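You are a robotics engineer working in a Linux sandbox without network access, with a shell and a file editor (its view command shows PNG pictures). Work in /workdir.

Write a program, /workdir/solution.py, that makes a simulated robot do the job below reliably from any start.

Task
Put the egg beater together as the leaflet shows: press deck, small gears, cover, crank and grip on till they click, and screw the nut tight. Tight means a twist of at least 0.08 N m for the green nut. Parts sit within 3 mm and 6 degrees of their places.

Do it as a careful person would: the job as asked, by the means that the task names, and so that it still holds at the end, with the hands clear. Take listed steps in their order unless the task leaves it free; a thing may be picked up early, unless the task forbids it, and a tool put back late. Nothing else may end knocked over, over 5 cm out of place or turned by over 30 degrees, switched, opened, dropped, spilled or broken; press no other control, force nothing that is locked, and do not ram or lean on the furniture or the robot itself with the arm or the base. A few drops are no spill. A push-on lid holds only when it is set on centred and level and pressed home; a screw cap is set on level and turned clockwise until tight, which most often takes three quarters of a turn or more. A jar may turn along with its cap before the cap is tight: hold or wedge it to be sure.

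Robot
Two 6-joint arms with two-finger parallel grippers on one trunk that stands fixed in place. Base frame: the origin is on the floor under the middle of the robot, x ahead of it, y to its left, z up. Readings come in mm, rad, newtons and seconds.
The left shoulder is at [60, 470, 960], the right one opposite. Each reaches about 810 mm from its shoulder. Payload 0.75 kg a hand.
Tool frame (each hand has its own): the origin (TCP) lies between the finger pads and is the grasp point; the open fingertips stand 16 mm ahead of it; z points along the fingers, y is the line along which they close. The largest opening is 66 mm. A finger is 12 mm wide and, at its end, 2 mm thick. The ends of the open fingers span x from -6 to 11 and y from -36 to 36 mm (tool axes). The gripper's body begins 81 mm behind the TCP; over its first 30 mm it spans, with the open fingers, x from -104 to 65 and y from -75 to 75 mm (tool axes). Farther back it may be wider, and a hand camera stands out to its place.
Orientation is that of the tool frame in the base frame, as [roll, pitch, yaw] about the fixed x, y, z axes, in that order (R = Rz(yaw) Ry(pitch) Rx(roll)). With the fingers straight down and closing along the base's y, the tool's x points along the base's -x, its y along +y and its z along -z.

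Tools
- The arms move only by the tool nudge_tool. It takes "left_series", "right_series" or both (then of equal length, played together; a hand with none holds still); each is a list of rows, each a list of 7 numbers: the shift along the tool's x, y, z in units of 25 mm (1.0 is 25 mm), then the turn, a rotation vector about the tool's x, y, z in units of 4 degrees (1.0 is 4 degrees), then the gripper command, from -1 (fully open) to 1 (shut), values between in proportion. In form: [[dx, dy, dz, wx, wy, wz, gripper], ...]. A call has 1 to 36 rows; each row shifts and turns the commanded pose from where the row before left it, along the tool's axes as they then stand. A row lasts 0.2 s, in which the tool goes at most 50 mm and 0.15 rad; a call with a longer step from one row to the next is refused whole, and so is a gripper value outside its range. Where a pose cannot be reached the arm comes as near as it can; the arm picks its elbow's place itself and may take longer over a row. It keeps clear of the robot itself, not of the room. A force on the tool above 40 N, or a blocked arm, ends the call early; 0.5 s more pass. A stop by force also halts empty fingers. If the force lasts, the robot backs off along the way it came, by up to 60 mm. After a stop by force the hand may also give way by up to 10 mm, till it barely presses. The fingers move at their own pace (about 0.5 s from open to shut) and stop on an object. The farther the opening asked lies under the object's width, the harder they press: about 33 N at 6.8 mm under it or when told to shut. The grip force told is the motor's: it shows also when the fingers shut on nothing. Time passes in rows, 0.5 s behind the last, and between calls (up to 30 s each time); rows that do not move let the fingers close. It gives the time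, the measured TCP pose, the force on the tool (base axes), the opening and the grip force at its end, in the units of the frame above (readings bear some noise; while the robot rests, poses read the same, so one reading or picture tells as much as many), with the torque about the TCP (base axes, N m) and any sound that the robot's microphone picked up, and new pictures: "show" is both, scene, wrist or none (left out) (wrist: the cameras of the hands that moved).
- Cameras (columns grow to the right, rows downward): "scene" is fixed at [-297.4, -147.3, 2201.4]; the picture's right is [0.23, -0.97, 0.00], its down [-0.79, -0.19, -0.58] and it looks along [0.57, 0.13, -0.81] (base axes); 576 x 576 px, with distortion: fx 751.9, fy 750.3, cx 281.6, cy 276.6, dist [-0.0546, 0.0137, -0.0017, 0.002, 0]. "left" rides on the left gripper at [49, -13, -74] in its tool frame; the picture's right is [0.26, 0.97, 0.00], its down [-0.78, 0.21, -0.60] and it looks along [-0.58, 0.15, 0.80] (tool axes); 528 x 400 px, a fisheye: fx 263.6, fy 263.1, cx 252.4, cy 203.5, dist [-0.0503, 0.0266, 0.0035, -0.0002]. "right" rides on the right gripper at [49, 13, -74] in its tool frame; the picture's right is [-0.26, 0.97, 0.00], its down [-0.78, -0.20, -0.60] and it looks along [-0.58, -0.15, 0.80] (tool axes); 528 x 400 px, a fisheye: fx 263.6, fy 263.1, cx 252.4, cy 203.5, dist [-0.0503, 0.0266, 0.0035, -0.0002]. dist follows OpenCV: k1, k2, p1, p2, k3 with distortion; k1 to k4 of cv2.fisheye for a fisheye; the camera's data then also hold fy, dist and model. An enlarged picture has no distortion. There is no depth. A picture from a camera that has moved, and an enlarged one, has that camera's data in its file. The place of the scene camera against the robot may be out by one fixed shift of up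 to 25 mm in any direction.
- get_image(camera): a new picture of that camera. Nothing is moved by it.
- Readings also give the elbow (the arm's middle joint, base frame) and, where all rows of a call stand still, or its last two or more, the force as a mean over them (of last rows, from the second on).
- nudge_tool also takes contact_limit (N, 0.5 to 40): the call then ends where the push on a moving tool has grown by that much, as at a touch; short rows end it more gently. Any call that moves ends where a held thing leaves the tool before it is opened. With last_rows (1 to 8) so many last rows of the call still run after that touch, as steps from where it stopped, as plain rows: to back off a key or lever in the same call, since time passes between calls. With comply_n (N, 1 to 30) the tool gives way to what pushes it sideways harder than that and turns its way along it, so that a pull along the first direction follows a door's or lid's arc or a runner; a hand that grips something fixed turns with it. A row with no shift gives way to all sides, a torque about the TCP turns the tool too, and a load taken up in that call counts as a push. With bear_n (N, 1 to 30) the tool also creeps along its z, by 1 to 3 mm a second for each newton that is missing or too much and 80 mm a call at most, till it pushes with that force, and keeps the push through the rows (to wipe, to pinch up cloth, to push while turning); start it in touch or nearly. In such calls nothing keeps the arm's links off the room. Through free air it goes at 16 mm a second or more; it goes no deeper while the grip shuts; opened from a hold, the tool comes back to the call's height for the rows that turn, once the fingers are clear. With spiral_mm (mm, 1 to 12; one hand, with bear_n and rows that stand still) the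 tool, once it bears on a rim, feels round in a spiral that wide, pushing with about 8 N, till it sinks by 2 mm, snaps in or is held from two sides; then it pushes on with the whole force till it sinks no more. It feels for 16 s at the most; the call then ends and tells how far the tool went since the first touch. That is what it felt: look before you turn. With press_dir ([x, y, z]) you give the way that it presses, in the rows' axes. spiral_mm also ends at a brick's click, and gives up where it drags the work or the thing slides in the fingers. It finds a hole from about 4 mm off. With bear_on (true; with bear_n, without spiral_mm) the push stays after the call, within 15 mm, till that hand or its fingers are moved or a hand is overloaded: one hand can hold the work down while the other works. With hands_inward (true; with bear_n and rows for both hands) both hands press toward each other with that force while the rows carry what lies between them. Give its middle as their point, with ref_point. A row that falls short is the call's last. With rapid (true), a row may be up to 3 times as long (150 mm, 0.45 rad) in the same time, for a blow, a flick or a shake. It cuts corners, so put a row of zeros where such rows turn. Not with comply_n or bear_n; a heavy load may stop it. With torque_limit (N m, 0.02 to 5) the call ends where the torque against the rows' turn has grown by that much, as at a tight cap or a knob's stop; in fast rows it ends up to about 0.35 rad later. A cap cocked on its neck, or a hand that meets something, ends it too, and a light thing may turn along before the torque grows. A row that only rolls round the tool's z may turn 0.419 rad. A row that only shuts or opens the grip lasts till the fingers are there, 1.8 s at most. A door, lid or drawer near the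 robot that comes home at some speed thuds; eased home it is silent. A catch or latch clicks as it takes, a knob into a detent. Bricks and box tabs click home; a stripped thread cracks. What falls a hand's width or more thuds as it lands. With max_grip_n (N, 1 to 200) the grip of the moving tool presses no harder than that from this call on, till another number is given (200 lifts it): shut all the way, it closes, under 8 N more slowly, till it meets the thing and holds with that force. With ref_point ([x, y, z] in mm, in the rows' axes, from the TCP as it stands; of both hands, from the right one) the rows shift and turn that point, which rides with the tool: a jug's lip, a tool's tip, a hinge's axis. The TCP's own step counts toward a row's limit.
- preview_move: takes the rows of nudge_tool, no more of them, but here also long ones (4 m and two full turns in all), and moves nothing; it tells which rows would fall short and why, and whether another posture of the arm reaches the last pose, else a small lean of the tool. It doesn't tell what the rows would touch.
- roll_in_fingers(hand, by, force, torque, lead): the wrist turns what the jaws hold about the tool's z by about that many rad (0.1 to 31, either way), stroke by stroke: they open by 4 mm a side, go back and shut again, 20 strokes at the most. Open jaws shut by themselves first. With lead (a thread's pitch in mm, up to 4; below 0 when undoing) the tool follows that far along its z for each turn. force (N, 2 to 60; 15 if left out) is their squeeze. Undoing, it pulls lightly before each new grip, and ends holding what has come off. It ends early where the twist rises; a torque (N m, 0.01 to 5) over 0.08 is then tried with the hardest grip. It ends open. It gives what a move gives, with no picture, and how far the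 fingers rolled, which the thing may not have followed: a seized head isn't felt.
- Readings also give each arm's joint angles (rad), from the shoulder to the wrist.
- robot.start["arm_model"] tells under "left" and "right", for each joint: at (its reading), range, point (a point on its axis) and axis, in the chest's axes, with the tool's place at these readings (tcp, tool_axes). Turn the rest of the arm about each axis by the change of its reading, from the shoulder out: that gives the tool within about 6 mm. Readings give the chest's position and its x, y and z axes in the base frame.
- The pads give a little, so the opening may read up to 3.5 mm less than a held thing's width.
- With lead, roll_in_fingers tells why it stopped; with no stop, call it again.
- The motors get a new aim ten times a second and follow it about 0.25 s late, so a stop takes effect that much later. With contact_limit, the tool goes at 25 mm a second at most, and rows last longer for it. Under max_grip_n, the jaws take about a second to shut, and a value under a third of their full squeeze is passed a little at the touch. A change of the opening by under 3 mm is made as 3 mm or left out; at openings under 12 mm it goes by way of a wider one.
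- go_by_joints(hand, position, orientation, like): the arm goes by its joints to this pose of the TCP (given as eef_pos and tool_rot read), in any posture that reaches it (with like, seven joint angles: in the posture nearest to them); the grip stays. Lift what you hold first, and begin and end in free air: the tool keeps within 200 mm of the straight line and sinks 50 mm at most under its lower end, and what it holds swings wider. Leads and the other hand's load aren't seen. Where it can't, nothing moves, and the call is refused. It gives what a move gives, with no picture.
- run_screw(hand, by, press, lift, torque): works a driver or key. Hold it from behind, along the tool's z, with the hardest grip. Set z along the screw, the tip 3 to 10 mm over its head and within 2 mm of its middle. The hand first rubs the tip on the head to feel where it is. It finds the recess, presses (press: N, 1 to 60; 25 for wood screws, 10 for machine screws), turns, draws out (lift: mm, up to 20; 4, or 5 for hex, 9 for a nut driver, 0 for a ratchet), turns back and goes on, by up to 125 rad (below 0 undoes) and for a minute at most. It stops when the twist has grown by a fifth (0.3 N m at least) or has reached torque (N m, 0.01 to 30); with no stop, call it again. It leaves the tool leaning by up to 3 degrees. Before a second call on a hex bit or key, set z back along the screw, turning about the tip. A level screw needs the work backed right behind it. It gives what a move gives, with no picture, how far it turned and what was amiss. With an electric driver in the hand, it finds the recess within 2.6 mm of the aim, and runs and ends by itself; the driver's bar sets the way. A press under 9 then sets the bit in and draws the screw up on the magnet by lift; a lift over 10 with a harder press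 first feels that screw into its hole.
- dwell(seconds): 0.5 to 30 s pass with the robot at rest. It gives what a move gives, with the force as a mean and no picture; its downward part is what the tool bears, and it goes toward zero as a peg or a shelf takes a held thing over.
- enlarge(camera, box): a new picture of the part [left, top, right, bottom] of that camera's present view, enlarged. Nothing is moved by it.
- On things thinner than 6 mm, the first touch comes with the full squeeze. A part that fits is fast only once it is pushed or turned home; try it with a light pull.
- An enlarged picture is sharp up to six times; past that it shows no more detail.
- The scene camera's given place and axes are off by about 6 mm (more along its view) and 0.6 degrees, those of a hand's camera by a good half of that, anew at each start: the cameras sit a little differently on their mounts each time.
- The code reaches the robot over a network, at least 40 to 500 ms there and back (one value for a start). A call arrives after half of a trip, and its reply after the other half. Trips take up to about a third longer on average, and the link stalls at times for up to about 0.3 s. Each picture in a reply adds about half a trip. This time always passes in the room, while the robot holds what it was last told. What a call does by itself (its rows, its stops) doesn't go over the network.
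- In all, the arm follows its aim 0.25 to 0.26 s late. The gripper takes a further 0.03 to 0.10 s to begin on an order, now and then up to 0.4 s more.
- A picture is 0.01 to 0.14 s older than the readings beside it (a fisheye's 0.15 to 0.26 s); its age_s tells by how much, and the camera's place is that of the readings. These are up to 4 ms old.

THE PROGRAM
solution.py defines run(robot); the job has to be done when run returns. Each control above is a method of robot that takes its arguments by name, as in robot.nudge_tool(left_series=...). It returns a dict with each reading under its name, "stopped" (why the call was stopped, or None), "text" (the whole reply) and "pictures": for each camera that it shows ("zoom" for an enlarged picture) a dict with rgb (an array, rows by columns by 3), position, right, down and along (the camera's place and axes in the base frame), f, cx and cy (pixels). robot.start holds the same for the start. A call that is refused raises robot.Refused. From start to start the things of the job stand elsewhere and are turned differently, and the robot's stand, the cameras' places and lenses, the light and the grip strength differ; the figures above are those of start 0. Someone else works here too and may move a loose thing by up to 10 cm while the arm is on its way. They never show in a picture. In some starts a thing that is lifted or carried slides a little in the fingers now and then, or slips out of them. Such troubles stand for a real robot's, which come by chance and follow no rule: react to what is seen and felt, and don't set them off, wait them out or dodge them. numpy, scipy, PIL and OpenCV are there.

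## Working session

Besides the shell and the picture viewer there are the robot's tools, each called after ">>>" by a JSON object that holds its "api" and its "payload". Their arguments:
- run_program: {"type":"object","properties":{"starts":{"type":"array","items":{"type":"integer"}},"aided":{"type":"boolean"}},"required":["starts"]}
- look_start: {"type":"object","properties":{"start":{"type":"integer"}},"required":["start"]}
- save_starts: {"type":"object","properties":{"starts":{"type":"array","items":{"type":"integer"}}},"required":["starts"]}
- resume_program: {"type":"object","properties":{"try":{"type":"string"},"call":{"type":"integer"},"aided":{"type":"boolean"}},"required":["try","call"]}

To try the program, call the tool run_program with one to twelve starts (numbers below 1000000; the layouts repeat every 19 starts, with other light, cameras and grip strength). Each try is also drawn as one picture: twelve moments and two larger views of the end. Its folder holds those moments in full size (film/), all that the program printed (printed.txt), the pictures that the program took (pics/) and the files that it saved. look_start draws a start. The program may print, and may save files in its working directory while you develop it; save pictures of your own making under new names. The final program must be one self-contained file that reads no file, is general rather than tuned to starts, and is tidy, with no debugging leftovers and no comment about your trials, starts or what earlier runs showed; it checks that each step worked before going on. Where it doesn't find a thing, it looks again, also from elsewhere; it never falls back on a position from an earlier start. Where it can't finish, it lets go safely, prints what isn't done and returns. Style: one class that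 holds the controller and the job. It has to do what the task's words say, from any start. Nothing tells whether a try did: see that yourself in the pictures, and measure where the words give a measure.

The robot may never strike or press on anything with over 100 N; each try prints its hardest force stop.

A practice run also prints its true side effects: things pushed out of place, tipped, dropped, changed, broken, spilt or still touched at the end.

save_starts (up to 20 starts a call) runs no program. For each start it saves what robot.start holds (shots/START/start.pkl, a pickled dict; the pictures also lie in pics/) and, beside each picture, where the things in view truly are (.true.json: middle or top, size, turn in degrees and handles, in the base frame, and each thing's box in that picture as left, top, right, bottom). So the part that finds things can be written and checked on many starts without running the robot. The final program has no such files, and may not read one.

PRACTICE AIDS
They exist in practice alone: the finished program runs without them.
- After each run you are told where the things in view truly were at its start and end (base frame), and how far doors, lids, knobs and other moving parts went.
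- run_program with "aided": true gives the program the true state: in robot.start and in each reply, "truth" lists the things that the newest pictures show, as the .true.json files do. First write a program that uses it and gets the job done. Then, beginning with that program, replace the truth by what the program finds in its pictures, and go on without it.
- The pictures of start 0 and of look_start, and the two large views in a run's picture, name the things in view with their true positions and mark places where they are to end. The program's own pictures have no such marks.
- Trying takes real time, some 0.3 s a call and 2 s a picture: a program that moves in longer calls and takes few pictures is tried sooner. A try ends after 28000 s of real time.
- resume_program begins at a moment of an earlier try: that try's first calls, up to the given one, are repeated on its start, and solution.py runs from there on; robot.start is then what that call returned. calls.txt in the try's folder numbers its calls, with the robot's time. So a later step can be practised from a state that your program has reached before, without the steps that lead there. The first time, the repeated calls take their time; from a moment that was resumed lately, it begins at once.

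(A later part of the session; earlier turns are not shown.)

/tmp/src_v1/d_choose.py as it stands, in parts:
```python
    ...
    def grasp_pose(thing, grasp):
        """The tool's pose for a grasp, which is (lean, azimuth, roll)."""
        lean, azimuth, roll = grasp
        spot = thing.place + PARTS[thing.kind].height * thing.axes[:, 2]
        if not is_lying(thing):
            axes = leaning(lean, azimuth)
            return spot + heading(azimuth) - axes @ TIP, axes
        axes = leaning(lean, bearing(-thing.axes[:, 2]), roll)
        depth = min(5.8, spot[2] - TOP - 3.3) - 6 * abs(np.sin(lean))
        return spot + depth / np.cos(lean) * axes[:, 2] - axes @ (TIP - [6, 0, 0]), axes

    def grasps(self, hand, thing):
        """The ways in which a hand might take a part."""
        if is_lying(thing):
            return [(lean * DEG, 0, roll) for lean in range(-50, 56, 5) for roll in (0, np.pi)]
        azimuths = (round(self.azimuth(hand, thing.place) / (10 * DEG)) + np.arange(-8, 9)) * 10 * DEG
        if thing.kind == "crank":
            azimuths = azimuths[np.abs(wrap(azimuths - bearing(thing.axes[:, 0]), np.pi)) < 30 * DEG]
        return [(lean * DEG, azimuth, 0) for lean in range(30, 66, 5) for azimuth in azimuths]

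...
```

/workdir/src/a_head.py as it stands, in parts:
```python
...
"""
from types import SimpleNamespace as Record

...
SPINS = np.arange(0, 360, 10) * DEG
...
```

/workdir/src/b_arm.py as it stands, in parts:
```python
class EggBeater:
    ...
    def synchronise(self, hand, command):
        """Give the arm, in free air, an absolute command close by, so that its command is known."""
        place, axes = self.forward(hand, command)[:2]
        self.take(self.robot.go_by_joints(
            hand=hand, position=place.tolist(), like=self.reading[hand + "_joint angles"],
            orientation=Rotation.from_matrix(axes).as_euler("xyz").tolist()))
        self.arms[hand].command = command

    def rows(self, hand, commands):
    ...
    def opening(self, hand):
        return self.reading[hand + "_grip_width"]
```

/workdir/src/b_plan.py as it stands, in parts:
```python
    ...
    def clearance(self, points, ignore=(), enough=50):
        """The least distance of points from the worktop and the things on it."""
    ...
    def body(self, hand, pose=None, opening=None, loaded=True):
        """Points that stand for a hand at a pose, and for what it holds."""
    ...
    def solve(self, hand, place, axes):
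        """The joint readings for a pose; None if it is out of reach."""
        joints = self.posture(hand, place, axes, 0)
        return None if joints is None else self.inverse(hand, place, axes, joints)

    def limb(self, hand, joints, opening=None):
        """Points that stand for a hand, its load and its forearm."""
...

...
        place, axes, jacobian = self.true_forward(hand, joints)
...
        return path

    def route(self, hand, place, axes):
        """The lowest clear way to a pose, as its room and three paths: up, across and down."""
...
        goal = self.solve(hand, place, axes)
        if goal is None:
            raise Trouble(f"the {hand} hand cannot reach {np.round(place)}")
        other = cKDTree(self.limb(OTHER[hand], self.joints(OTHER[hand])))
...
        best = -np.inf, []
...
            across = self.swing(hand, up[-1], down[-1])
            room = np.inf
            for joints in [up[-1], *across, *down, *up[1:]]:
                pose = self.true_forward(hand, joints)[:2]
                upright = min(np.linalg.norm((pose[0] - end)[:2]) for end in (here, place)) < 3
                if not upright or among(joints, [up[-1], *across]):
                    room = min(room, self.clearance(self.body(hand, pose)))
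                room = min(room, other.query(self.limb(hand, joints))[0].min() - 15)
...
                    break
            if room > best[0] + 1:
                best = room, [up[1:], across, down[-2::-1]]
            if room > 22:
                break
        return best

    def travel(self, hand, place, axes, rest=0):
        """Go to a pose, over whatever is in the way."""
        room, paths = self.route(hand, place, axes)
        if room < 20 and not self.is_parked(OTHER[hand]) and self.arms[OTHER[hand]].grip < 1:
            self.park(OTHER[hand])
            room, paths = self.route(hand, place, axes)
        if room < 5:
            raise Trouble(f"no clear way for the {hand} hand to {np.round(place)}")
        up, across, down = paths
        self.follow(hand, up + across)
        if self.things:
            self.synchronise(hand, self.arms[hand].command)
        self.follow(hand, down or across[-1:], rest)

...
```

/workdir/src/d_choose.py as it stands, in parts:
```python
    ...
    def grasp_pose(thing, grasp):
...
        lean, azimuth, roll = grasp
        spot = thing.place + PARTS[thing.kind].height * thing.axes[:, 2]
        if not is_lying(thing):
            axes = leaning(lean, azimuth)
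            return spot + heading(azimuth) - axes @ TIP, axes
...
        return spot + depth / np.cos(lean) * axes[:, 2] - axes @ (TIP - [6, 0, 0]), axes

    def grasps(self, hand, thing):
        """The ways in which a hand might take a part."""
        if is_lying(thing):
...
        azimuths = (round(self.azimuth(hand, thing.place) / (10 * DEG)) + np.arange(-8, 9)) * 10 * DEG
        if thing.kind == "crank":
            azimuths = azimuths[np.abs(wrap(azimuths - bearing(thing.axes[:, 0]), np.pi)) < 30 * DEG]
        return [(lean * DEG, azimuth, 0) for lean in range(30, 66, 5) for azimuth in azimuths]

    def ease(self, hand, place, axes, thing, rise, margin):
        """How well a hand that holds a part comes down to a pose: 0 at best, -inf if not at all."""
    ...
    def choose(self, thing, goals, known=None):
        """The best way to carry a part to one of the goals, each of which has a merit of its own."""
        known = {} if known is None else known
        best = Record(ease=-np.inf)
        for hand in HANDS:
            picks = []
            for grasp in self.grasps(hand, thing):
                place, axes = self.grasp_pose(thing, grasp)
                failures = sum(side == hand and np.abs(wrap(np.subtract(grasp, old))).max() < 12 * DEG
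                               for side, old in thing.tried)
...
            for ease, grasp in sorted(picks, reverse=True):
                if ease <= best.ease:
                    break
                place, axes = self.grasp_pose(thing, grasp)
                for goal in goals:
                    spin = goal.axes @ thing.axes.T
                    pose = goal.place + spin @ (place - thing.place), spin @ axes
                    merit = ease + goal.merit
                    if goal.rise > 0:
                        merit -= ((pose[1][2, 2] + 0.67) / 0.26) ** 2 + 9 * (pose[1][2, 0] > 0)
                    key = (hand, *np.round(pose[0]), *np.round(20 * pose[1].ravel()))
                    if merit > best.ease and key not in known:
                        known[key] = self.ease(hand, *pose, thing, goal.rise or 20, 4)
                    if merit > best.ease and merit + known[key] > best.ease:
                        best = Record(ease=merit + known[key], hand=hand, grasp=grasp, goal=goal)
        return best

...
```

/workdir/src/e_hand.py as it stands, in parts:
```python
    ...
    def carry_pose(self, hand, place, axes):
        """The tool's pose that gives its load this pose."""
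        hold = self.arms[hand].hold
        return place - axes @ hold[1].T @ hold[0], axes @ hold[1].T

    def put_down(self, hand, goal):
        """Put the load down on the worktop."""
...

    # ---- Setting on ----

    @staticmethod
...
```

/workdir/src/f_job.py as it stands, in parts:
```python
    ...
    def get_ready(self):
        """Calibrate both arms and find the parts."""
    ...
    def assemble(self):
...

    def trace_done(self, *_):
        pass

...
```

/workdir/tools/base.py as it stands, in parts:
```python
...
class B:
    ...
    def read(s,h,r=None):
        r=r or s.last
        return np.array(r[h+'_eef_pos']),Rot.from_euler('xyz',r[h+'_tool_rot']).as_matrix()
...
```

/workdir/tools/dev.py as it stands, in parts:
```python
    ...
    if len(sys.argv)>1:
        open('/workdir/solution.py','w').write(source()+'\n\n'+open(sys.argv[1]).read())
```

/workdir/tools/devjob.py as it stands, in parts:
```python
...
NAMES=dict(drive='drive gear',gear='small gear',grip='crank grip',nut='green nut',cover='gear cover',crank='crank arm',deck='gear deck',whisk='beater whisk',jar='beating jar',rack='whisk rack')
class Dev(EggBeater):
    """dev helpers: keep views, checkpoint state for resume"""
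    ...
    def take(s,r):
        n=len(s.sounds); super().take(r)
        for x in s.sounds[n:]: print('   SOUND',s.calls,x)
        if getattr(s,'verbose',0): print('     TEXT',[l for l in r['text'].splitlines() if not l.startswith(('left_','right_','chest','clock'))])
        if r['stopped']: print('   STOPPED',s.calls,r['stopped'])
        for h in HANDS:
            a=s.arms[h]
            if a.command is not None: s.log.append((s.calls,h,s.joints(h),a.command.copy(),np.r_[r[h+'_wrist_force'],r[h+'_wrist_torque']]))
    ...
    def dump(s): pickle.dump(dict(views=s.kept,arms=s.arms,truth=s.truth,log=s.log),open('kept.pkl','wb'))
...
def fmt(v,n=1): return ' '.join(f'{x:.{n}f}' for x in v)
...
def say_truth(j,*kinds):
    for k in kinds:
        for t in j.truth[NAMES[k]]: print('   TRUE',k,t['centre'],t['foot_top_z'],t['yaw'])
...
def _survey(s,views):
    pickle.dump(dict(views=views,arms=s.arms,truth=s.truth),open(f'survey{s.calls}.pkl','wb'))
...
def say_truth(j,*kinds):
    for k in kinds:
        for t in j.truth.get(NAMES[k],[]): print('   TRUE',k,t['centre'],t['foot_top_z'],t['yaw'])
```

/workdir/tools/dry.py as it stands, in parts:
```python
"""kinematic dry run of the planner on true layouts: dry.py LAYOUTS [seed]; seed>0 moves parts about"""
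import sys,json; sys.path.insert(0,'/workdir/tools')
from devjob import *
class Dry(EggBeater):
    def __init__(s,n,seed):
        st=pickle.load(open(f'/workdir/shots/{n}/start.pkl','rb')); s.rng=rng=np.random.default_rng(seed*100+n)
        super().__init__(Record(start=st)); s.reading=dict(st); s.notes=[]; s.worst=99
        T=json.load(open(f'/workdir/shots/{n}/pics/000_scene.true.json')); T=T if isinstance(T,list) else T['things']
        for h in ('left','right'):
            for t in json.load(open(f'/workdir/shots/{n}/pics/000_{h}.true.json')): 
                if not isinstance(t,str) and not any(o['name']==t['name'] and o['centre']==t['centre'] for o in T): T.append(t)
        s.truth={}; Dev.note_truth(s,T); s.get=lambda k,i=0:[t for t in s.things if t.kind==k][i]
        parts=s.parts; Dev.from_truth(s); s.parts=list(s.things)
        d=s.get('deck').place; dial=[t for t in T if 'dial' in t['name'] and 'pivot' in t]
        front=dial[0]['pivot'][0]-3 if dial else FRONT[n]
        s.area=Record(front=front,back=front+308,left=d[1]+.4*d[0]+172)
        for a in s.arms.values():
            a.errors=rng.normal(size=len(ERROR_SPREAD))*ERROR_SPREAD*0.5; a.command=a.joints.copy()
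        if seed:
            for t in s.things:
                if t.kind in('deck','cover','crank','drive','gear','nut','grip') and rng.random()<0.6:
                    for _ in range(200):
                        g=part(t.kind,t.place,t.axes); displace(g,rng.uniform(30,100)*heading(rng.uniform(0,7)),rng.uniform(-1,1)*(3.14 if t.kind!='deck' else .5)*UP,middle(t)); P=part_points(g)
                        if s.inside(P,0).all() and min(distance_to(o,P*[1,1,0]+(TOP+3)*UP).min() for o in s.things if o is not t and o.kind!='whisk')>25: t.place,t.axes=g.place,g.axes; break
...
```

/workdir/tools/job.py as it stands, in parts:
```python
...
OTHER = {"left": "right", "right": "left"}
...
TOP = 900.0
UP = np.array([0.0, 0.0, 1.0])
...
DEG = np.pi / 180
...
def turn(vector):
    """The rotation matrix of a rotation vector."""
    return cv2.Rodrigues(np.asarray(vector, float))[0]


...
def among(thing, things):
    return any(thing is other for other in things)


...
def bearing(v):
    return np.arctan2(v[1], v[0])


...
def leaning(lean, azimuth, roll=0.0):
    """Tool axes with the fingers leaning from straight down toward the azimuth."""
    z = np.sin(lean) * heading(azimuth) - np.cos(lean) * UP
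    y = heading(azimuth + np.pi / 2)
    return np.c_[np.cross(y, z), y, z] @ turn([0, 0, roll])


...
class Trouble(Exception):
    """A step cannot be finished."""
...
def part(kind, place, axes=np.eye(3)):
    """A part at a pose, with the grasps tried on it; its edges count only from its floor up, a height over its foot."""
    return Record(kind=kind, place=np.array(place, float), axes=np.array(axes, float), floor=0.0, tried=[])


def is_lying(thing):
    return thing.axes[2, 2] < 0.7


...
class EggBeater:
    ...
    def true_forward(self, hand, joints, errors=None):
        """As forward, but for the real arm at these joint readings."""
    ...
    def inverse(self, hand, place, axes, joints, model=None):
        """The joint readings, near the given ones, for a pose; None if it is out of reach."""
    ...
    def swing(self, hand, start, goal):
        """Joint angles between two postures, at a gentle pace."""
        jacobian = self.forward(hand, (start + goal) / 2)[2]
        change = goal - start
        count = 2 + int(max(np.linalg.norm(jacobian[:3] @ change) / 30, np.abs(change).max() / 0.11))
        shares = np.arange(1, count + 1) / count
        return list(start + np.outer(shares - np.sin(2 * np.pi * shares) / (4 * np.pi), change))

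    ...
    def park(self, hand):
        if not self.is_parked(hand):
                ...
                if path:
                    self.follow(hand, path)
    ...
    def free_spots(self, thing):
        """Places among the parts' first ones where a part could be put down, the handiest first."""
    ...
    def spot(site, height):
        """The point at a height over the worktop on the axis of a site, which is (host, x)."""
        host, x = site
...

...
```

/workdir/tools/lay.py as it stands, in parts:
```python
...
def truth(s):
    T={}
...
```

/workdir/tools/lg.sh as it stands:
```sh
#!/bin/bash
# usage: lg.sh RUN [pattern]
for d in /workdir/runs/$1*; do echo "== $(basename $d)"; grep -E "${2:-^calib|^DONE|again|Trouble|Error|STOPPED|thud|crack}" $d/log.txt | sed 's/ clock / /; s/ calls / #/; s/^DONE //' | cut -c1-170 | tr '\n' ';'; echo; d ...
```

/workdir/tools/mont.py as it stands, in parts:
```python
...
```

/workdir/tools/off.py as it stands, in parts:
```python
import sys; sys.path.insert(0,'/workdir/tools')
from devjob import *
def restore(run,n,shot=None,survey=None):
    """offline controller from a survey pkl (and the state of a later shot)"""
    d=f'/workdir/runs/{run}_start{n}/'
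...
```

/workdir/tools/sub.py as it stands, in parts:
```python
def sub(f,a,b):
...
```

```bash
cd /workdir; python3 - <<'E'
import sys,re; sys.path.insert(0,'/workdir/tools')
from sub import sub
s=open('src/b_plan.py').read()
a=s.index('    def route(self'); b=s.index('    def travel(self')
s=s[:a]+'''    def ascent(self, hand, joints):
        """Joint angles on the way up from a posture: straight up where that goes, else by the shoulder alone."""
        path = [joints]
        place, axes, jacobian = self.true_forward(hand, joints)
        while place[2] < 1210:
            higher = self.inverse(hand, place + 21 * UP, axes, path[-1])
            if higher is None or np.abs(higher - path[-1]).max() > 0.17:
                higher = path[-1] + [0, 21 / jacobian[2, 1], 0, 0, 0, 0]
            path.append(higher)
            place, axes, jacobian = self.true_forward(hand, higher)
        return path

    def route(self, hand, place, axes):
        """The lowest clear way to a pose, as its room and three paths: up, across and down."""
        here = self.pose(hand)[0]
        goal = self.solve(hand, place, axes)
        if goal is None:
            raise Trouble(f"the {hand} hand cannot reach {np.round(place)}")
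        other = cKDTree(self.limb(OTHER[hand], self.joints(OTHER[hand])))
        ascents = self.ascent(hand, self.joints(hand)), self.ascent(hand, goal)
        best = -np.inf, []
        for spare in range(max(map(len, ascents)))[::-1]:
            up, down = (path[:max(1, len(path) - spare)] for path in ascents)
            across = self.swing(hand, up[-1], down[-1])
            room = np.inf
            for joints in [up[-1], *across, *down, *up[1:]]:
                pose = self.true_forward(hand, joints)[:2]
                upright = min(np.linalg.norm((pose[0] - end)[:2]) for end in (here, place)) < 3
                if not upright or among(joints, [up[-1], *across]):
                    room = min(room, self.clearance(self.body(hand, pose)))
                room = min(room, other.query(self.limb(hand, joints))[0].min() - 15)
                if room < best[0] + 1:
                    break
            if room > best[0] + 1:
                best = room, [up[1:], across, down[-2::-1]]
            if room > 22:
                break
        return best

'''+s[b:]
open('src/b_plan.py','w').write(s)
sub('d_choose.py','''        """The tool's pose for a grasp, which is (lean, azimuth, roll)."""''','''        """The tool's pose for a grasp, which is (lean, azimuth, roll); if the part lies, the azimuth is a tilt."""''')
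sub('d_choose.py','''        axes = leaning(lean, bearing(-thing.axes[:, 2]), roll)
        depth = min(5.8, spot[2] - TOP - 3.3) - 6 * abs(np.sin(lean))
''','''        axes = turn(azimuth * thing.axes[:, 2]) @ leaning(lean, bearing(-thing.axes[:, 2]), roll)
        depth = min(5.8, spot[2] - TOP - 3.3) - 6 * abs(np.sin(lean)) - 16 * abs(azimuth)
''')
sub('d_choose.py','''            return [(lean * DEG, 0, roll) for lean in range(-50, 56, 5) for roll in (0, np.pi)]''','''            return [(lean * DEG, tilt * DEG, roll) for lean in range(-50, 56, 5) for roll in (0, np.pi)
                    for tilt in ((0, -10, 10) if lean in (-15, 0, 15) else (0,))]''')
sub('d_choose.py','''                picks.append((0.5 * self.ease(hand, place, axes, thing, 20, 12) - failures, grasp))''','''                tilted = is_lying(thing) and grasp[1] != 0
                picks.append((0.5 * self.ease(hand, place, axes, thing, 20, 12) - failures - tilted, grasp))''')
sub('/workdir/tools/devjob.py',"; c[:2]+=[-0.0075*c[1]+3,0.0075*c[0]+1]","")
sub('/workdir/tools/dry.py',"back=front+306","back=front+308")
E
python3 tools/dev.py; export OMP_NUM_THREADS=1; (timeout 560 python3 tools/dry.py '[15,6,4,5,7,8,0]' > /tmp/d1.txt 2>&1 &  timeout 560 python3 tools/dry.py '[17,18,10,16,2,13]' > /tmp/d2.txt 2>&1; wait); cat /tmp/d1.txt /tmp/d2.txt
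```

```text
15 0 57s whiskL-0 whiskL-0 deckL-0 driveL-1 gearR*-1 gearL-1 gearR-2 coverL-1 crankL-3 gripR-5 nutR-4 twistL60/120
6 0 64s whiskR-0 whiskL-0 deckL-0 driveR-1 gearR-4 gearR-1 coverR-1 crankR-4 gripR-3 nutR-1 twistR45/120
4 0 82s whiskL-0 whiskL-0 deckL-1 driveR-1 gearR-1 gearL-4 coverL-1 crankL*-5 crankR-4 gripR-3 nutR-3 twistL45/110
5 0 35s whiskL-0 whiskL-0 deckL-1 driveR-1 gearL-4 gearR-1 coverL-1 crankR-3 gripR-3 nutL-1 twistL50/110
7 0 110s whiskL-0 whiskL-0 deckL-1 driveL-1 gearR*-4 gearL-4 gearR-2 coverL-1 crankL*-4 crankR-3 gripR-6 nutL-1 twistL45/110
8 0 72s whiskL-0 whiskL-0 deckL-0 driveL-1 gearR-2 gearL-1 coverR-1 crankR-3 gripR-3 nutR-1 twistL45/120
0 0 36s whiskL-1 whiskL-0 deckL-0 driveR-2 gearL-2 gearR-1 coverR-2 crankR-3 gripR-7 nutL-1 twistL55/80
17 0 81s whiskL-0 whiskL-0 deckL-0 driveR-1 gearR-1 gearL-1 coverR-1 crankL*-4 crankR-3 gripR-4 nutR-4 twistL50/90
18 0 80s whiskL-0 whiskL-0 deckL-1 driveR-1 gearR-1 gearR*-2 gearL-2 coverR-1 crankR-3 gripR-4 nutL-1 twistL50/120
10 0 54s whiskL-0 whiskL-0 deckL-0 driveR-1 gearR-2 gearL-1 coverR-1 crankL-5 gripR-4 nutR-2 twistL45/120
16 0 66s whiskL-0 whiskL-0 deckL-0 driveR-2 gearR-1 gearL-1 coverL-1 crankR*-4 crankR-3 gripR-4 nutR-4 twistL55/100
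2 0 75s whiskL-0 whiskL-0 deckL-1 driveR-2 gearL-2 gearR-2 coverL-1 crankL-4 gripR-5 nutR*-1 nutL-1 twistL50/100
13 0 99s whiskL-0 whiskL-0 deckL-0 driveR-1 gearR-1 gearL-1 coverR-1 crankR*-5 crankL-4 gripR-3 nutR-1 twistL50/120
```

```bash
cd /workdir; python3 - <<'E'
import sys,re; sys.path.insert(0,'/workdir/tools')
from sub import sub
sub('f_job.py','''    def trace_done(self, *_):''','''    def wind_up(self):
        """Put down whatever is still held, and draw both hands clear."""
        for hand, arm in self.arms.items():
            try:
                if arm.load is not None:
                    self.put_away(hand)
                self.park(hand)
            except Trouble as trouble:
                print(f"While clearing up, {trouble}.")

    def work(self):
        try:
            self.get_ready()
            self.assemble()
            print("The egg beater is together and its nut is tight.")
        except Trouble as trouble:
            missing = [thing.kind for thing in self.parts if thing.kind != "rack" and not among(thing, self.built)]
            print(f"Given up, as {trouble}. Not put on: {', '.join(missing) or 'nothing'}. The nut is not tight.")
        self.wind_up()

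    def trace_done(self, *_):''')
sub('e_hand.py','''    # ---- Setting on ----
''','''    def put_away(self, hand):
        """Stand the load on the handiest free spot of the worktop."""
        thing = self.arms[hand].load
        spots = self.free_spots(part(thing.kind, thing.place + 12 * UP))[:12]
        goals = [goal for spot in spots for goal in self.goals(thing, spot, SPINS[::2], 20)]
        merits = [self.ease(hand, *self.carry_pose(hand, goal.place, goal.axes), thing, 20, 16) for goal in goals]
        if max(merits, default=-np.inf) == -np.inf:
            raise Trouble(f"there is no place for the {thing.kind}")
        self.put_down(hand, goals[np.argmax(merits)])

    # ---- Setting on ----
''')
sub('b_arm.py','''        self.take(self.robot.go_by_joints(
            hand=hand, position=place.tolist(), like=self.reading[hand + "_joint angles"],
            orientation=Rotation.from_matrix(axes).as_euler("xyz").tolist()))
        self.arms[hand].command = command
''','''        with suppress(self.robot.Refused):
            self.take(self.robot.go_by_joints(
                hand=hand, position=place.tolist(), like=self.reading[hand + "_joint angles"],
                orientation=Rotation.from_matrix(axes).as_euler("xyz").tolist()))
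        self.arms[hand].command = command
''')
sub('a_head.py','from types import','from contextlib import suppress\nfrom types import')
open('tools/devjob.py','a').write('''
def _twist(s,h,hold,nut):
    tcp,tool=s.pose(h); F=np.array(s.reading[h+'_wrist_force']); p=tcp+tool@hold; tz=s.reading[h+'_wrist_torque'][2]+np.cross(tcp-p,F)[2]/1000
    print(f'    tw{s.calls} hand {bearing(tool[:,2])/DEG:.0f} w {s.opening(h)} Tz {tz:.2f} F {fmt(F,0)} p {fmt(p)} tilt {fmt([np.arccos(-tool[2,2])/DEG,tool[2,1]/DEG])}')
def _stroke(s,h,nut,height):
    t=''
    if s.truth:
        T=lambda k:s.truth[NAMES[k]][0]
        yaw=T('nut')['yaw']-T('jar')['yaw']; last=getattr(s,'last',None); went=0 if last is None else (last-yaw+60)%360-60; s.last=yaw; s.total=getattr(s,'total',0)+went
        t=f"TRUE went {went:.0f} total {s.total:.0f} z {T('nut')['foot_top_z'][0]:.0f} jar {fmt(T('jar')['centre'][:2],0)} yaw {T('jar')['yaw']:.0f} tilt {T('jar')['tilt']} crank {T('crank')['yaw']:.0f}"
    print(f'STROKE [{s.calls}] t {s.reading["clock"]:.0f} height {height:.2f} at {fmt(nut.place[:2])}',t)
Dev.trace_twist=_twist; Dev.trace_stroke=_stroke
_stock=Dev.take_stock
def _take_stock(s,views):
    if s.things: _survey(s,views)
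    _stock(s,views)
Dev.take_stock=_take_stock
def dev_run(robot):
    out=sys.stdout; sys.stdout=open('log.txt','w',buffering=1); j=Dev(robot)
    try: j.work(); say_truth(j,*NAMES)
    except Exception: traceback.print_exc(file=sys.stdout)
    finally: j.dump(); sys.stdout.flush(); sys.stdout=out
''')
open('solution.py','w').write('''import sys; sys.path.insert(0,'/workdir/tools')
from devjob import dev_run
def run(robot): dev_run(robot)
''')
E
python3 tools/dev.py; python3 tools/dry.py '[12]'; rm -rf runs/00[1-7]_* runs/009* runs/01[0-6]_*
```

```text
12 0 64s whiskL-0 whiskL-0 deckL-1 driveR-1 gearR-1 gearL-2 coverR-1 crankL-2 gripR-3 nutR-1 twistR45/120
```

>>> {"api": "run_program", "payload": {"starts": [0,15,8,13], "aided": true}}

```text
start 0: the program ran to its end; ended at 679 s after 416 calls; force stops 0; side effects: none; picture: runs/022_start0/film.png
truly, at the start (base frame, mm): beating jar middle [547.0, 24.0, 946.0], turned 88.0 degrees; beater whisk middle [410.0, 231.0, 968.0], turned -108.0 degrees; beater whisk middle [387.0, 159.0, 968.0], turned -108.0 degrees; drive gear middle [561.0, -337.0, 923.0], turned -117.0 degrees; gear deck middle [546.0, 201.0, 936.0], turned -73.0 degrees; small gear middle [403.0, -264.0, 909.0], turned 11.0 degrees; small gear middle [468.0, -128.0, 909.0], turned -37.0 degrees; gear cover middle [568.0, -190.0, 916.0], turned -111.0 degrees; crank arm middle [406.0, 19.0, 913.0], turned -123.0 degrees; crank grip middle [499.0, -287.0, 910.0], turned -55.0 degrees; green nut middle [393.0, -164.0, 908.0], turned -50.0 degrees; whisk rack middle [398.0, 195.0, 914.0], turned -108.0 degrees; oven mode dial middle [319.0, -30.0, 796.0], turned to 0.0 degrees (shut 0.0, open 270.0); leaflet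 middle [592.0, 474.0, 1033.0], turned -22.0 degrees; oven temperature dial middle [319.0, -370.0, 796.0], turned to 0.0 degrees (shut 0.0, open 260.0)
truly, at the end (base frame, mm): beating jar middle [547.0, 24.0, 946.0], turned 88.0 degrees; beater whisk middle [546.0, -6.0, 963.0], turned -95.0 degrees; beater whisk middle [438.0, 127.0, 920.0], turned -141.0 degrees; drive gear middle [561.0, -337.0, 923.0], turned -117.0 degrees; gear deck middle [546.0, 201.0, 936.0], turned -73.0 degrees; small gear middle [403.0, -264.0, 909.0], turned 11.0 degrees; small gear middle [468.0, -128.0, 909.0], turned -37.0 degrees; gear cover middle [568.0, -190.0, 916.0], turned -111.0 degrees; crank arm middle [406.0, 19.0, 913.0], turned -123.0 degrees; crank grip middle [499.0, -287.0, 910.0], turned -55.0 degrees; green nut middle [393.0, -164.0, 908.0], turned -50.0 degrees; whisk rack middle [397.0, 197.0, 914.0], turned -108.0 degrees; oven temperature dial middle [319.0, -370.0, 796.0], turned to 0.0 degrees (shut 0.0, open 260.0); leaflet middle [592.0, 474.0, 1033.0], turned -22.0 degrees
truly, parts that move: oven mode dial turns from 0 (shut) to 270 (open) degrees: 0 at the start, 0 to 0 on the way, 0 at the end; oven temperature dial turns from 0 (shut) to 260 (open) degrees: 0 at the start, 0 to 0 on the way, 0 at the end; back left burner knob turns from 0 (shut) to 180 (open) degrees: 0 at the start, 0 to 0 on the way, 0 at the end

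start 15: the program ran to its end; ended at 1227 s after 702 calls; force stops 0; side effects: none; picture: runs/022_start15/film.png
truly, at the start (base frame, mm): beating jar middle [520.0, 54.0, 946.0], turned 97.0 degrees; beater whisk middle [363.0, 307.0, 968.0], turned -105.0 degrees; beater whisk middle [343.0, 233.0, 968.0], turned -105.0 degrees; drive gear middle [407.0, 51.0, 923.0], turned 25.0 degrees; gear deck middle [500.0, 241.0, 936.0], turned -92.0 degrees; small gear middle [445.0, -262.0, 909.0], turned -165.0 degrees; small gear middle [489.0, -204.0, 909.0], turned -53.0 degrees; gear cover middle [382.0, -113.0, 916.0], turned 178.0 degrees; crank arm middle [389.0, 140.0, 913.0], turned -108.0 degrees; crank grip middle [565.0, -270.0, 910.0], turned -11.0 degrees; green nut middle [393.0, -265.0, 908.0], turned -40.0 degrees; whisk rack middle [353.0, 270.0, 914.0], turned -105.0 degrees; oven mode dial middle [269.0, 20.0, 796.0], turned to 0.0 degrees (shut 0.0, open 270.0); oven temperature dial middle [269.0, -320.0, 796.0], turned to 0.0 degrees (shut 0.0, open 260.0)
truly, at the end (base frame, mm): beating jar middle [504.0, 56.0, 946.0], turned 87.0 degrees; beater whisk middle [503.0, 25.0, 963.0], turned -123.0 degrees; beater whisk middle [505.0, 85.0, 963.0], turned -118.0 degrees; drive gear middle [504.0, 56.0, 1021.0], turned 35.0 degrees; gear deck middle [504.0, 56.0, 1020.0], turned -92.0 degrees; small gear middle [503.0, 25.0, 1007.0], turned -125.0 degrees; small gear middle [505.0, 85.0, 1007.0], turned -23.0 degrees; gear cover middle [504.0, 56.0, 1015.0], turned -172.0 degrees; crank arm middle [490.0, 36.0, 1046.0], turned -125.0 degrees; crank grip middle [474.0, 12.0, 1056.0], turned -109.0 degrees;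 green nut middle [504.0, 56.0, 1055.0], turned -46.0 degrees; whisk rack middle [352.0, 272.0, 914.0], turned -105.0 degrees; oven temperature dial middle [269.0, -320.0, 796.0], turned to 0.0 degrees (shut 0.0, open 260.0); leaflet middle [542.0, 524.0, 1033.0], turned -22.0 degrees
truly, parts that move: oven mode dial turns from 0 (shut) to 270 (open) degrees: 0 at the start, 0 to 0 on the way, 0 at the end; oven temperature dial turns from 0 (shut) to 260 (open) degrees: 0 at the start, 0 to 0 on the way, 0 at the end; back left burner knob turns from 0 (shut) to 180 (open) degrees: 0 at the start, 0 to 0 on the way, 0 at the end; front left burner knob turns from 0 (shut) to 180 (open) degrees: 0 at the start, 0 to 0 on the way, 0 at the end; oven door turns from 0 (shut) to 88 (open) degrees: -0 at the start, -0 to -0 on the way, -0 at the end

start 8: the program ran to its end; ended at 1160 s after 674 calls; force stops 0; side effects: none; picture: runs/022_start8/film.png
truly, at the start (base frame, mm): beating jar middle [399.0, 4.0, 946.0], turned -85.0 degrees; beater whisk middle [300.0, 258.0, 968.0], turned -90.0 degrees; beater whisk middle [300.0, 182.0, 968.0], turned -90.0 degrees; drive gear middle [283.0, 100.0, 923.0], turned 6.0 degrees; gear deck middle [417.0, 215.0, 936.0], turned -91.0 degrees; small gear middle [289.0, -361.0, 909.0], turned -179.0 degrees; small gear middle [262.0, -177.0, 909.0], turned -30.0 degrees; gear cover middle [453.0, -384.0, 916.0], turned -157.0 degrees; crank arm middle [334.0, -143.0, 913.0], turned -20.0 degrees; crank grip middle [435.0, -210.0, 910.0], turned -33.0 degrees; green nut middle [317.0, -283.0, 908.0], turned 25.0 degrees; whisk rack middle [300.0, 220.0, 914.0], turned -90.0 degrees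; oven mode dial middle [219.0, -30.0, 796.0], turned to 0.0 degrees (shut 0.0, open 270.0); oven temperature dial middle [219.0, -370.0, 796.0], turned to 0.0 degrees (shut 0.0, open 260.0)
truly, at the end (base frame, mm): beating jar middle [359.0, -6.0, 946.0], turned -122.0 degrees; beater whisk middle [344.0, -32.0, 963.0], turned -147.0 degrees; beater whisk middle [375.0, 19.0, 963.0], turned -130.0 degrees; drive gear middle [359.0, -6.0, 1021.0], turned -41.0 degrees; gear deck middle [359.0, -6.0, 1020.0], turned -122.0 degrees; gear cover middle [359.0, -6.0, 1015.0], turned -164.0 degrees; crank arm middle [342.0, -22.0, 1046.0], turned -138.0 degrees; crank grip middle [320.0, -41.0, 1056.0], turned -152.0 degrees; green nut middle [359.0, -6.0, 1055.0], turned -102.0 degrees; whisk rack middle [301.0, 221.0, 914.0], turned -90.0 degrees; leaflet middle [498.0, 474.0, 1033.0], turned -23.0 degrees; oven temperature dial middle [219.0, -370.0, 796.0], turned to 0.0 degrees (shut 0.0, open 260.0)
truly, parts that move: oven mode dial turns from 0 (shut) to 270 (open) degrees: 0 at the start, 0 to 0 on the way, 0 at the end; oven temperature dial turns from 0 (shut) to 260 (open) degrees: 0 at the start, 0 to 0 on the way, 0 at the end; back left burner knob turns from 0 (shut) to 180 (open) degrees: 0 at the start, 0 to 0 on the way, 0 at the end; front left burner knob turns from 0 (shut) to 180 (open) degrees: 0 at the start, 0 to 0 on the way, 0 at the end

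start 13: the program ran to its end; ended at 460 s after 290 calls; force stops 0; side effects: eb whisk0 is still touched; eb whisk0 does not stay where it was left; picture: runs/022_start13/film.png
truly, at the start (base frame, mm): beating jar middle [447.0, 19.0, 946.0], turned -79.0 degrees; beater whisk middle [318.0, 264.0, 968.0], turned -96.0 degrees; beater whisk middle [309.0, 189.0, 968.0], turned -96.0 degrees; drive gear middle [364.0, -335.0, 923.0], turned -167.0 degrees; gear deck middle [456.0, 200.0, 936.0], turned 116.0 degrees; small gear middle [283.0, 4.0, 909.0], turned -152.0 degrees; small gear middle [416.0, -363.0, 909.0], turned -157.0 degrees; gear cover middle [444.0, -203.0, 916.0], turned 172.0 degrees; crank arm middle [339.0, 20.0, 913.0], turned 91.0 degrees; crank grip middle [324.0, -172.0, 910.0], turned -68.0 degrees; green nut middle [428.0, -96.0, 908.0], turned -48.0 degrees; whisk rack middle [313.0, 227.0, 914.0], turned -96.0 degrees; oven mode dial middle [219.0, -30.0, 796.0], turned to 0.0 degrees (shut 0.0, open 270.0); oven temperature dial middle [219.0, -370.0, 796.0], turned to 0.0 degrees (shut 0.0, open 260.0); leaflet middle [492.0, 474.0, 1033.0], turned -22.0 degrees
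truly, at the end (base frame, mm): beating jar middle [447.0, 19.0, 946.0], turned -79.0 degrees; beater whisk middle [442.0, 12.0, 977.0], turned -105.0 degrees; beater whisk middle [309.0, 189.0, 968.0], turned -96.0 degrees; drive gear middle [364.0, -335.0, 923.0], turned -167.0 degrees; gear deck middle [456.0, 200.0, 936.0], turned 116.0 degrees; small gear middle [283.0, 4.0, 909.0], turned -152.0 degrees; small gear middle [416.0, -363.0, 909.0], turned -157.0 degrees; gear cover middle [444.0, -203.0, 916.0], turned 172.0 degrees; crank arm middle [339.0, 20.0, 913.0], turned 91.0 degrees; crank grip middle [324.0, -172.0, 910.0], turned -68.0 degrees; green nut middle [428.0, -96.0, 908.0], turned -48.0 degrees; whisk rack middle [313.0, 227.0, 914.0], turned -96.0 degrees; front left burner cap middle [675.0, 140.0, 924.0], turned -90.0 degrees; front left burner crown middle [675.0, 140.0, 915.0], turned -90.0 degrees; front middle burner cap middle [675.0, -150.0, 924.0], turned -90.0 degrees; front middle burner crown middle [675.0, -150.0, 915.0], turned -90.0 degrees
truly, parts that move: oven mode dial turns from 0 (shut) to 270 (open) degrees: 0 at the start, 0 to 0 on the way, 0 at the end; oven temperature dial turns from 0 (shut) to 260 (open) degrees: 0 at the start, 0 to 0 on the way, 0 at the end; back left burner knob turns from 0 (shut) to 180 (open) degrees: 0 at the start, 0 to 0 on the way, 0 at the end; front left burner knob turns from 0 (shut) to 180 (open) degrees: 0 at the start, 0 to 0 on the way, 0 at the end
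```

```bash
cd /workdir; tools/lg.sh 022 '^calib|^DONE|again|Trouble|Error|STOPPED|thud|crack|Given|While|together'; for n in 15 8; do echo; grep STROKE runs/022_start$n/log.txt | cut -c1-150; done
```

```text
== 022_start0
calibrated on 4096 patches that agree to 0.47 mm;   SOUND 62 heard: thud;   STOPPED 62 stopped in row 13 (left hand): the held thing left the tool; the commanded pose is now the measured one;the whisk is not in the left hand; looking again;whisk 289.5 #169;the whisk is not seen; looking again;the whisk is not seen; looking again;the whisk is not seen; looking again;the whisk is not seen; looking again;the whisk is not seen; looking again;    raise Trouble(f"the {thing.kind} is not seen");job.Trouble: the whisk is not seen;    if s.ntrouble>5: raise RuntimeError('too many troubles');RuntimeError: too many troubles;
== 022_start13
calibrated on 2594 patches that agree to 0.39 mm;the jar is not where it was; looking again;the whisk is not where it should be; looking again;the whisk is not where it should be; looking again;the whisk is not where it should be; looking again;the whisk is not where it should be; looking again;the whisk is not where it should be; looking again;    raise Trouble(f"the {thing.kind} is not where it should be");job.Trouble: the whisk is not where it should be;    if s.ntrouble>5: raise RuntimeError('too many troubles');RuntimeError: too many troubles;
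== 022_start15
calibrated on 5053 patches that agree to 0.50 mm;whisk 167.6 #94;whisk 229.1 #138;deck 297.4 #187;drive 369.7 #240;gear 486.2 #304;gear 558.3 #350;cover 633.6 #398;crank 701.8 #443;grip 767.4 #484;nut 838.3 #526;The egg beater is together and its nut is tight.;
== 022_start8
calibrated on 3999 patches that agree to 0.41 mm;whisk 162.8 #95;whisk 214.2 #132;deck 276.8 #181;drive 354.8 #239;gear 434.8 #284;gear 497.3 #324;cover 574.2 #380;crank 641.3 #425;grip 716.5 #469;nut 777.3 #506;The egg beater is together and its nut is tight.;

STROKE [536] t 861 height 5.11 at 522.4 47.0 TRUE went 0 total 0 z 1051 jar 520 54 yaw 97 tilt 0 crank -111
STROKE [544] t 880 height 5.18 at 522.2 46.8 TRUE went 88 total 88 z 1051 jar 520 55 yaw 97 tilt 0 crank -111
STROKE [554] t 901 height 4.89 at 521.4 46.9 TRUE went 88 total 176 z 1050 jar 519 55 yaw 97 tilt 0 crank -111
STROKE [561] t 919 height 4.92 at 521.5 46.9 TRUE went 86 total 262 z 1050 jar 518 55 yaw 97 tilt 0 crank -111
STROKE [572] t 941 height 4.86 at 521.6 46.6 TRUE went 88 total 350 z 1050 jar 518 55 yaw 97 tilt 0 crank -112
STROKE [582] t 962 height 4.44 at 521.1 47.7 TRUE went 89 total 439 z 1050 jar 518 56 yaw 97 tilt 0 crank -112
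STROKE [593] t 985 height 4.42 at 520.5 48.3 TRUE went 90 total 529 z 1049 jar 517 56 yaw 97 tilt 0 crank -112
STROKE [604] t 1007 height 4.34 at 520.3 48.5 TRUE went 89 total 618 z 1049 jar 516 56 yaw 96 tilt 0 crank -113
STROKE [612] t 1027 height 3.88 at 519.3 48.4 TRUE went 91 total 709 z 1049 jar 516 56 yaw 96 tilt 0 crank -114
STROKE [621] t 1047 height 3.48 at 518.3 48.7 TRUE went 88 total 797 z 1049 jar 515 56 yaw 95 tilt 0 crank -114
STROKE [632] t 1070 height 3.09 at 517.8 48.8 TRUE went 91 total 888 z 1048 jar 515 57 yaw 96 tilt 0 crank -114
STROKE [640] t 1089 height 3.07 at 516.8 48.8 TRUE went 87 total 975 z 1048 jar 513 57 yaw 94 tilt 0 crank -115
STROKE [648] t 1109 height 2.65 at 515.7 50.3 TRUE went 92 total 1067 z 1048 jar 513 58 yaw 95 tilt 0 crank -115
STROKE [657] t 1129 height 2.24 at 515.4 50.3 TRUE went 89 total 1156 z 1048 jar 512 58 yaw 95 tilt 0 crank -115
STROKE [666] t 1150 height 1.86 at 514.6 50.4 TRUE went 90 total 1246 z 1047 jar 512 58 yaw 95 tilt 0 crank -115
STROKE [675] t 1170 height 1.80 at 514.3 50.5 TRUE went 90 total 1336 z 1047 jar 511 59 yaw 95 tilt 0 crank -116
STROKE [684] t 1190 height 1.48 at 513.8 51.0 TRUE went 90 total 1426 z 1047 jar 511 59 yaw 95 tilt 0 crank -116

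STROKE [517] t 804 height 4.79 at 398.3 2.5 TRUE went 0 total 0 z 1051 jar 399 4 yaw -85 tilt 0 crank -99
STROKE [527] t 828 height 4.83 at 394.9 1.2 TRUE went 116 total 116 z 1051 jar 395 2 yaw -89 tilt 0 crank -103
STROKE [538] t 852 height 4.80 at 392.2 -0.0 TRUE went 119 total 235 z 1050 jar 392 1 yaw -92 tilt 0 crank -106
STROKE [550] t 878 height 4.60 at 389.8 -1.2 TRUE went 119 total 354 z 1050 jar 390 0 yaw -94 tilt 0 crank -108
STROKE [561] t 903 height 4.10 at 388.7 -1.5 TRUE went 118 total 472 z 1050 jar 388 -1 yaw -95 tilt 0 crank -109
STROKE [571] t 927 height 4.05 at 387.7 -1.2 TRUE went 119 total 591 z 1049 jar 387 -1 yaw -96 tilt 0 crank -110
STROKE [583] t 953 height 3.68 at 386.6 -1.0 TRUE went 119 total 710 z 1049 jar 386 -1 yaw -97 tilt 0 crank -111
STROKE [592] t 976 height 3.30 at 381.8 -2.6 TRUE went 116 total 826 z 1049 jar 381 -2 yaw -102 tilt 0 crank -116
STROKE [605] t 1004 height 2.82 at 381.3 -2.2 TRUE went 120 total 946 z 1048 jar 380 -2 yaw -103 tilt 0 crank -117
STROKE [614] t 1027 height 2.76 at 380.5 -2.2 TRUE went 120 total 1066 z 1048 jar 380 -2 yaw -103 tilt 0 crank -117
STROKE [625] t 1052 height 2.25 at 378.2 -3.2 TRUE went 117 total 1183 z 1048 jar 378 -3 yaw -106 tilt 0 crank -119
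STROKE [633] t 1074 height 2.08 at 376.5 -3.9 TRUE went 119 total 1302 z 1047 jar 376 -3 yaw -107 tilt 0 crank -121
STROKE [647] t 1102 height 1.68 at 373.6 -4.6 TRUE went 116 total 1418 z 1047 jar 372 -4 yaw -111 tilt 0 crank -126
STROKE [655] t 1125 height 1.56 at 371.9 -4.8 TRUE went 120 total 1538 z 1047 jar 371 -5 yaw -112 tilt 0 crank -128
```

```bash
cd /workdir; grep -v '_pin_' runs/022_start0/log.txt | sed -n '22,60p' | cut -c1-170; echo ======; grep -v '_pin_' runs/022_start13/log.txt | head -60 | cut -c1-170
```

```text
  sink162 0.4 -0.1 -0.4 r 0.1 -0.4 -0.2 P3 F 4 -4 12
  sink163 0.4 -0.0 -0.3 r 0.1 -0.4 -0.3 P4 F 6 -5 13
  sink164 0.0 0.3 -0.4 r -0.0 -0.2 -0.1 P6 F 2 -1 12
[169] s035_sight_whisk 551.5 -2.0 906.0 tilt -0.8 0.6 yaw 84.8 found 331/424 310/488 337/393 388/820
home? [ 0.9 -0.1 -0.6]
DONE whisk clock 289.5 calls 169
   TRUE whisk [546.0, -6.0, 963.0] [909.0, 1017.0] -95.0
   TRUE whisk [438.0, 127.0, 920.0] [895.0, 945.0] -141.0
   TRUE jar [547.0, 24.0, 946.0] [900.0, 992.0] 88.0
the whisk is not seen; looking again
TROUBLE at call 169 clock 289.5
the whisk is not seen; looking again
TROUBLE at call 234 clock 386.9
the whisk is not seen; looking again
TROUBLE at call 296 clock 487.4
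the whisk is not seen; looking again
TROUBLE at call 358 clock 586.7
the whisk is not seen; looking again
TROUBLE at call 416 clock 679.1
Traceback (most recent call last):
  File "/workdir/tools/job.py", line 1757, in persist
    return step(*arguments)
  File "/workdir/tools/job.py", line 1736, in put_on
    hand = self.fetch(thing, site)
  File "/workdir/tools/job.py", line 1708, in fetch
    raise Trouble(f"the {thing.kind} is not seen")
job.Trouble: the whisk is not seen

During handling of the above exception, another exception occurred:

Traceback (most recent call last):
  File "/workdir/tools/devjob.py", line 118, in dev_run
    try: j.work(); say_truth(j,*NAMES)
         ~~~~~~^^
  File "/workdir/tools/job.py", line 1811, in work
    self.assemble()
    ~~~~~~~~~~~~~^^
  File "/workdir/tools/job.py", line 1786, in assemble
    self.put_both_on(whisks, pins)
======
calibrated on 2594 patches that agree to 0.39 mm
PLAN whisk left [ 50. -40.   0.] 93 -0.0
[55] s018_locate_whisk 329.1 256.2 914.2 tilt 0.3 -0.2 yaw 83.0 found 276/398
took the whisk: 4.3 wide
[68] s019_sight_whisk 459.3 -20.8 1006.6 tilt 0.9 -0.6 yaw 72.9 found 306/397 64/263 23/102 96/510
the jar is not where it was; looking again
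TROUBLE at call 68 clock 125.9
[107] s022_sight_whisk 445.0 4.2 1002.1 tilt 1.3 -0.6 yaw 73.6 found 299/397 61/273 12/102 239/464
[111] s023_sight_whisk 453.6 2.2 925.2 tilt -0.5 0.6 yaw 73.8 found 291/396 26/459 84/386 317/767
the whisk is not where it should be; looking again
TROUBLE at call 111 clock 191.0
[151] s026_sight_whisk 446.4 0.8 1010.0 tilt -0.7 0.4 yaw 73.5 found 303/397 63/273 14/91 242/377
[157] s027_sight_whisk 450.7 2.7 933.8 tilt -0.1 0.2 yaw 73.5 found 309/398 33/459 136/375 415/759
the whisk is not where it should be; looking again
TROUBLE at call 157 clock 258.9
[197] s030_sight_whisk 446.0 2.3 1001.9 tilt -0.9 0.4 yaw 73.5 found 302/397 67/269 14/98 220/466
[201] s031_sight_whisk 454.0 2.0 921.8 tilt -1.1 0.7 yaw 73.9 found 306/398 26/446 85/374 357/776
the whisk is not where it should be; looking again
TROUBLE at call 201 clock 325.2
[241] s034_sight_whisk 446.3 -0.1 1002.5 tilt -0.6 0.4 yaw 73.7 found 303/398 73/269 10/99 277/449
[246] s035_sight_whisk 453.0 1.0 924.7 tilt 0.1 -0.0 yaw 73.8 found 298/397 36/455 92/392 349/776
the whisk is not where it should be; looking again
TROUBLE at call 246 clock 391.8
[286] s038_sight_whisk 443.9 1.9 999.3 tilt 0.8 -0.9 yaw 73.9 found 302/397 86/344 3/106 303/487
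[290] s039_sight_whisk 451.8 1.0 921.9 tilt -0.9 0.5 yaw 74.1 found 301/397 27/452 83/376 410/776
the whisk is not where it should be; looking again
TROUBLE at call 290 clock 459.1
Traceback (most recent call last):
  File "/workdir/tools/job.py", line 1757, in persist
    return step(*arguments)
  File "/workdir/tools/job.py", line 1737, in put_on
    self.set_on(hand, site)
    ~~~~~~~~~~~^^^^^^^^^^^^
  File "/workdir/tools/job.py", line 1558, in set_on
    self.aim(hand, site)
    ~~~~~~~~^^^^^^^^^^^^
  File "/workdir/tools/job.py", line 1549, in aim
    self.sight(hand, arm.load, site, 3)
    ~~~~~~~~~~^^^^^^^^^^^^^^^^^^^^^^^^^
  File "/workdir/tools/job.py", line 1495, in sight
    raise Trouble(f"the {thing.kind} is not where it should be")
job.Trouble: the whisk is not where it should be

During handling of the above exception, another exception occurred:

Traceback (most recent call last):
  File "/workdir/tools/devjob.py", line 118, in dev_run
    try: j.work(); say_truth(j,*NAMES)
         ~~~~~~^^
  File "/workdir/tools/job.py", line 1811, in work
    self.assemble()
    ~~~~~~~~~~~~~^^
  File "/workdir/tools/job.py", line 1786, in assemble
    self.put_both_on(whisks, pins)
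    ~~~~~~~~~~~~~~~~^^^^^^^^^^^^^^
  File "/workdir/tools/job.py", line 1770, in put_both_on
    self.persist(self.put_on, thing, site)
    ~~~~~~~~~~~~^^^^^^^^^^^^^^^^^^^^^^^^^^
  File "/workdir/tools/job.py", line 1760, in persist
    self.trace_trouble()
```

```bash
cd /workdir; grep '_pin_' runs/022_start13/log.txt | head -22 | cut -c1-150; sed -n 55,64p runs/022_start0/calls.txt | cut -c1-260; python3 tools/mont.py v/m.jpg 1 1200 runs/022_start13/s019*.jpg; python3 tools/mont.py v/m2.jpg 1 1200 runs/022_start13/s023*.jpg
```

```text
[51] s000_pin_jar 454.9 9.4 899.9 tilt 0.0 0.0 yaw -0.5 found 110/262 38/364 157/293 209/338 45/268 171/270 24/213
[51] s001_pin_jar 454.9 9.2 899.6 tilt 0.0 0.0 yaw -79.8 found 141/260 45/362 181/297 233/339 48/269 186/273 25/212
[51] s002_pin_deck 464.1 191.2 900.9 tilt 0.0 0.0 yaw -1.6 found 134/178 151/251 106/206 85/142 112/217 105/186 74/214
[51] s003_pin_cover 439.9 -190.6 899.8 tilt 0.0 0.0 yaw -1.3 found 190/218 206/227 194/214 109/130 164/183 35/159
[51] s004_pin_rack 322.1 220.0 899.9 tilt 0.0 0.0 yaw 82.9 found 58/69 32/32 57/63 36/39 59/63 45/51 1/46
[51] s005_pin_whisk 317.9 181.4 913.9 tilt 0.0 0.0 yaw 82.9 found 77/148 66/146 85/134 57/133 60/135 55/122 48/115
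[51] s006_pin_whisk 327.1 257.0 914.0 tilt 0.0 0.0 yaw 83.2 found 76/144 71/141 64/140 77/121 16/84
[51] s007_pin_crank 345.8 -11.1 900.1 tilt 0.0 0.0 yaw 90.6 found 60/80 57/68 13/82 11/65 56/68 49/62 12/60
[51] s008_pin_crank 233.9 120.3 900.0 tilt 0.0 0.0 yaw 93.8 found 28/76 23/63 15/63 10/61
[51] s009_pin_drive 362.7 -324.3 900.0 tilt 0.0 0.0 yaw -2.0 found 76/167 103/210 78/173 25/75
[51] s010_pin_gear 415.8 -351.2 900.0 tilt 0.0 0.0 yaw -0.6 found 40/77 40/78 37/70
[51] s011_pin_nut 422.6 -84.1 900.0 tilt 0.0 0.0 yaw 3.5 found 36/59 34/53 15/54 31/53 32/49 7/43 9/41
[51] s012_pin_grip 324.2 -166.5 900.0 tilt 0.0 0.0 yaw -0.7 found 8/49 14/45 13/35 11/38 8/34
[51] s013_pin_grip 315.4 -187.8 909.2 tilt 48.0 31.1 yaw 32.9 found 13/53 14/44 24/38 23/38 21/33
[51] s014_pin_grip 506.2 -192.3 900.0 tilt 0.0 0.0 yaw 0.0 found 11/53 9/48 11/40 6/40 7/32 4/30 3/34
[51] s015_pin_grip 490.7 -180.6 909.1 tilt -21.1 -53.2 yaw -111.7 found 1/3 0/0 0/1 1/1 0/0 1/1 1/7
[51] s016_pin_grip 506.0 4.2 900.0 tilt 0.0 0.0 yaw 0.5 found 3/50 10/49 7/43 2/43 8/39 2/15 7/37
[51] s017_pin_grip 515.9 -23.2 909.2 tilt -50.2 27.5 yaw 151.3 found 7/50 13/56 5/39 2/38 6/35 9/32 6/35
[99] s020_pin_jar 439.2 31.5 900.1 tilt -0.0 0.5 yaw -79.0 found 191/319 202/310 128/178 115/207
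[99] s021_pin_jar 439.2 31.3 900.2 tilt -0.0 0.5 yaw -78.9 found 192/318 199/310 131/178 120/208
[143] s024_pin_jar 439.3 32.1 900.0 tilt 0.3 -0.1 yaw -78.3 found 200/334 243/333 142/204 134/235
[143] s025_pin_jar 438.9 31.5 899.9 tilt 0.3 -0.1 yaw -78.4 found 210/333 232/333 134/204 131/236
55 115.7 s enlarge
56 117.5 s nudge_tool
57 118.5 s nudge_tool
58 119.5 s nudge_tool
59 120.5 s nudge_tool
60 121.9 s nudge_tool
61 123.5 s nudge_tool
62 128.1 s nudge_tool
63 129.7 s nudge_tool
64 133.5 s nudge_tool
```

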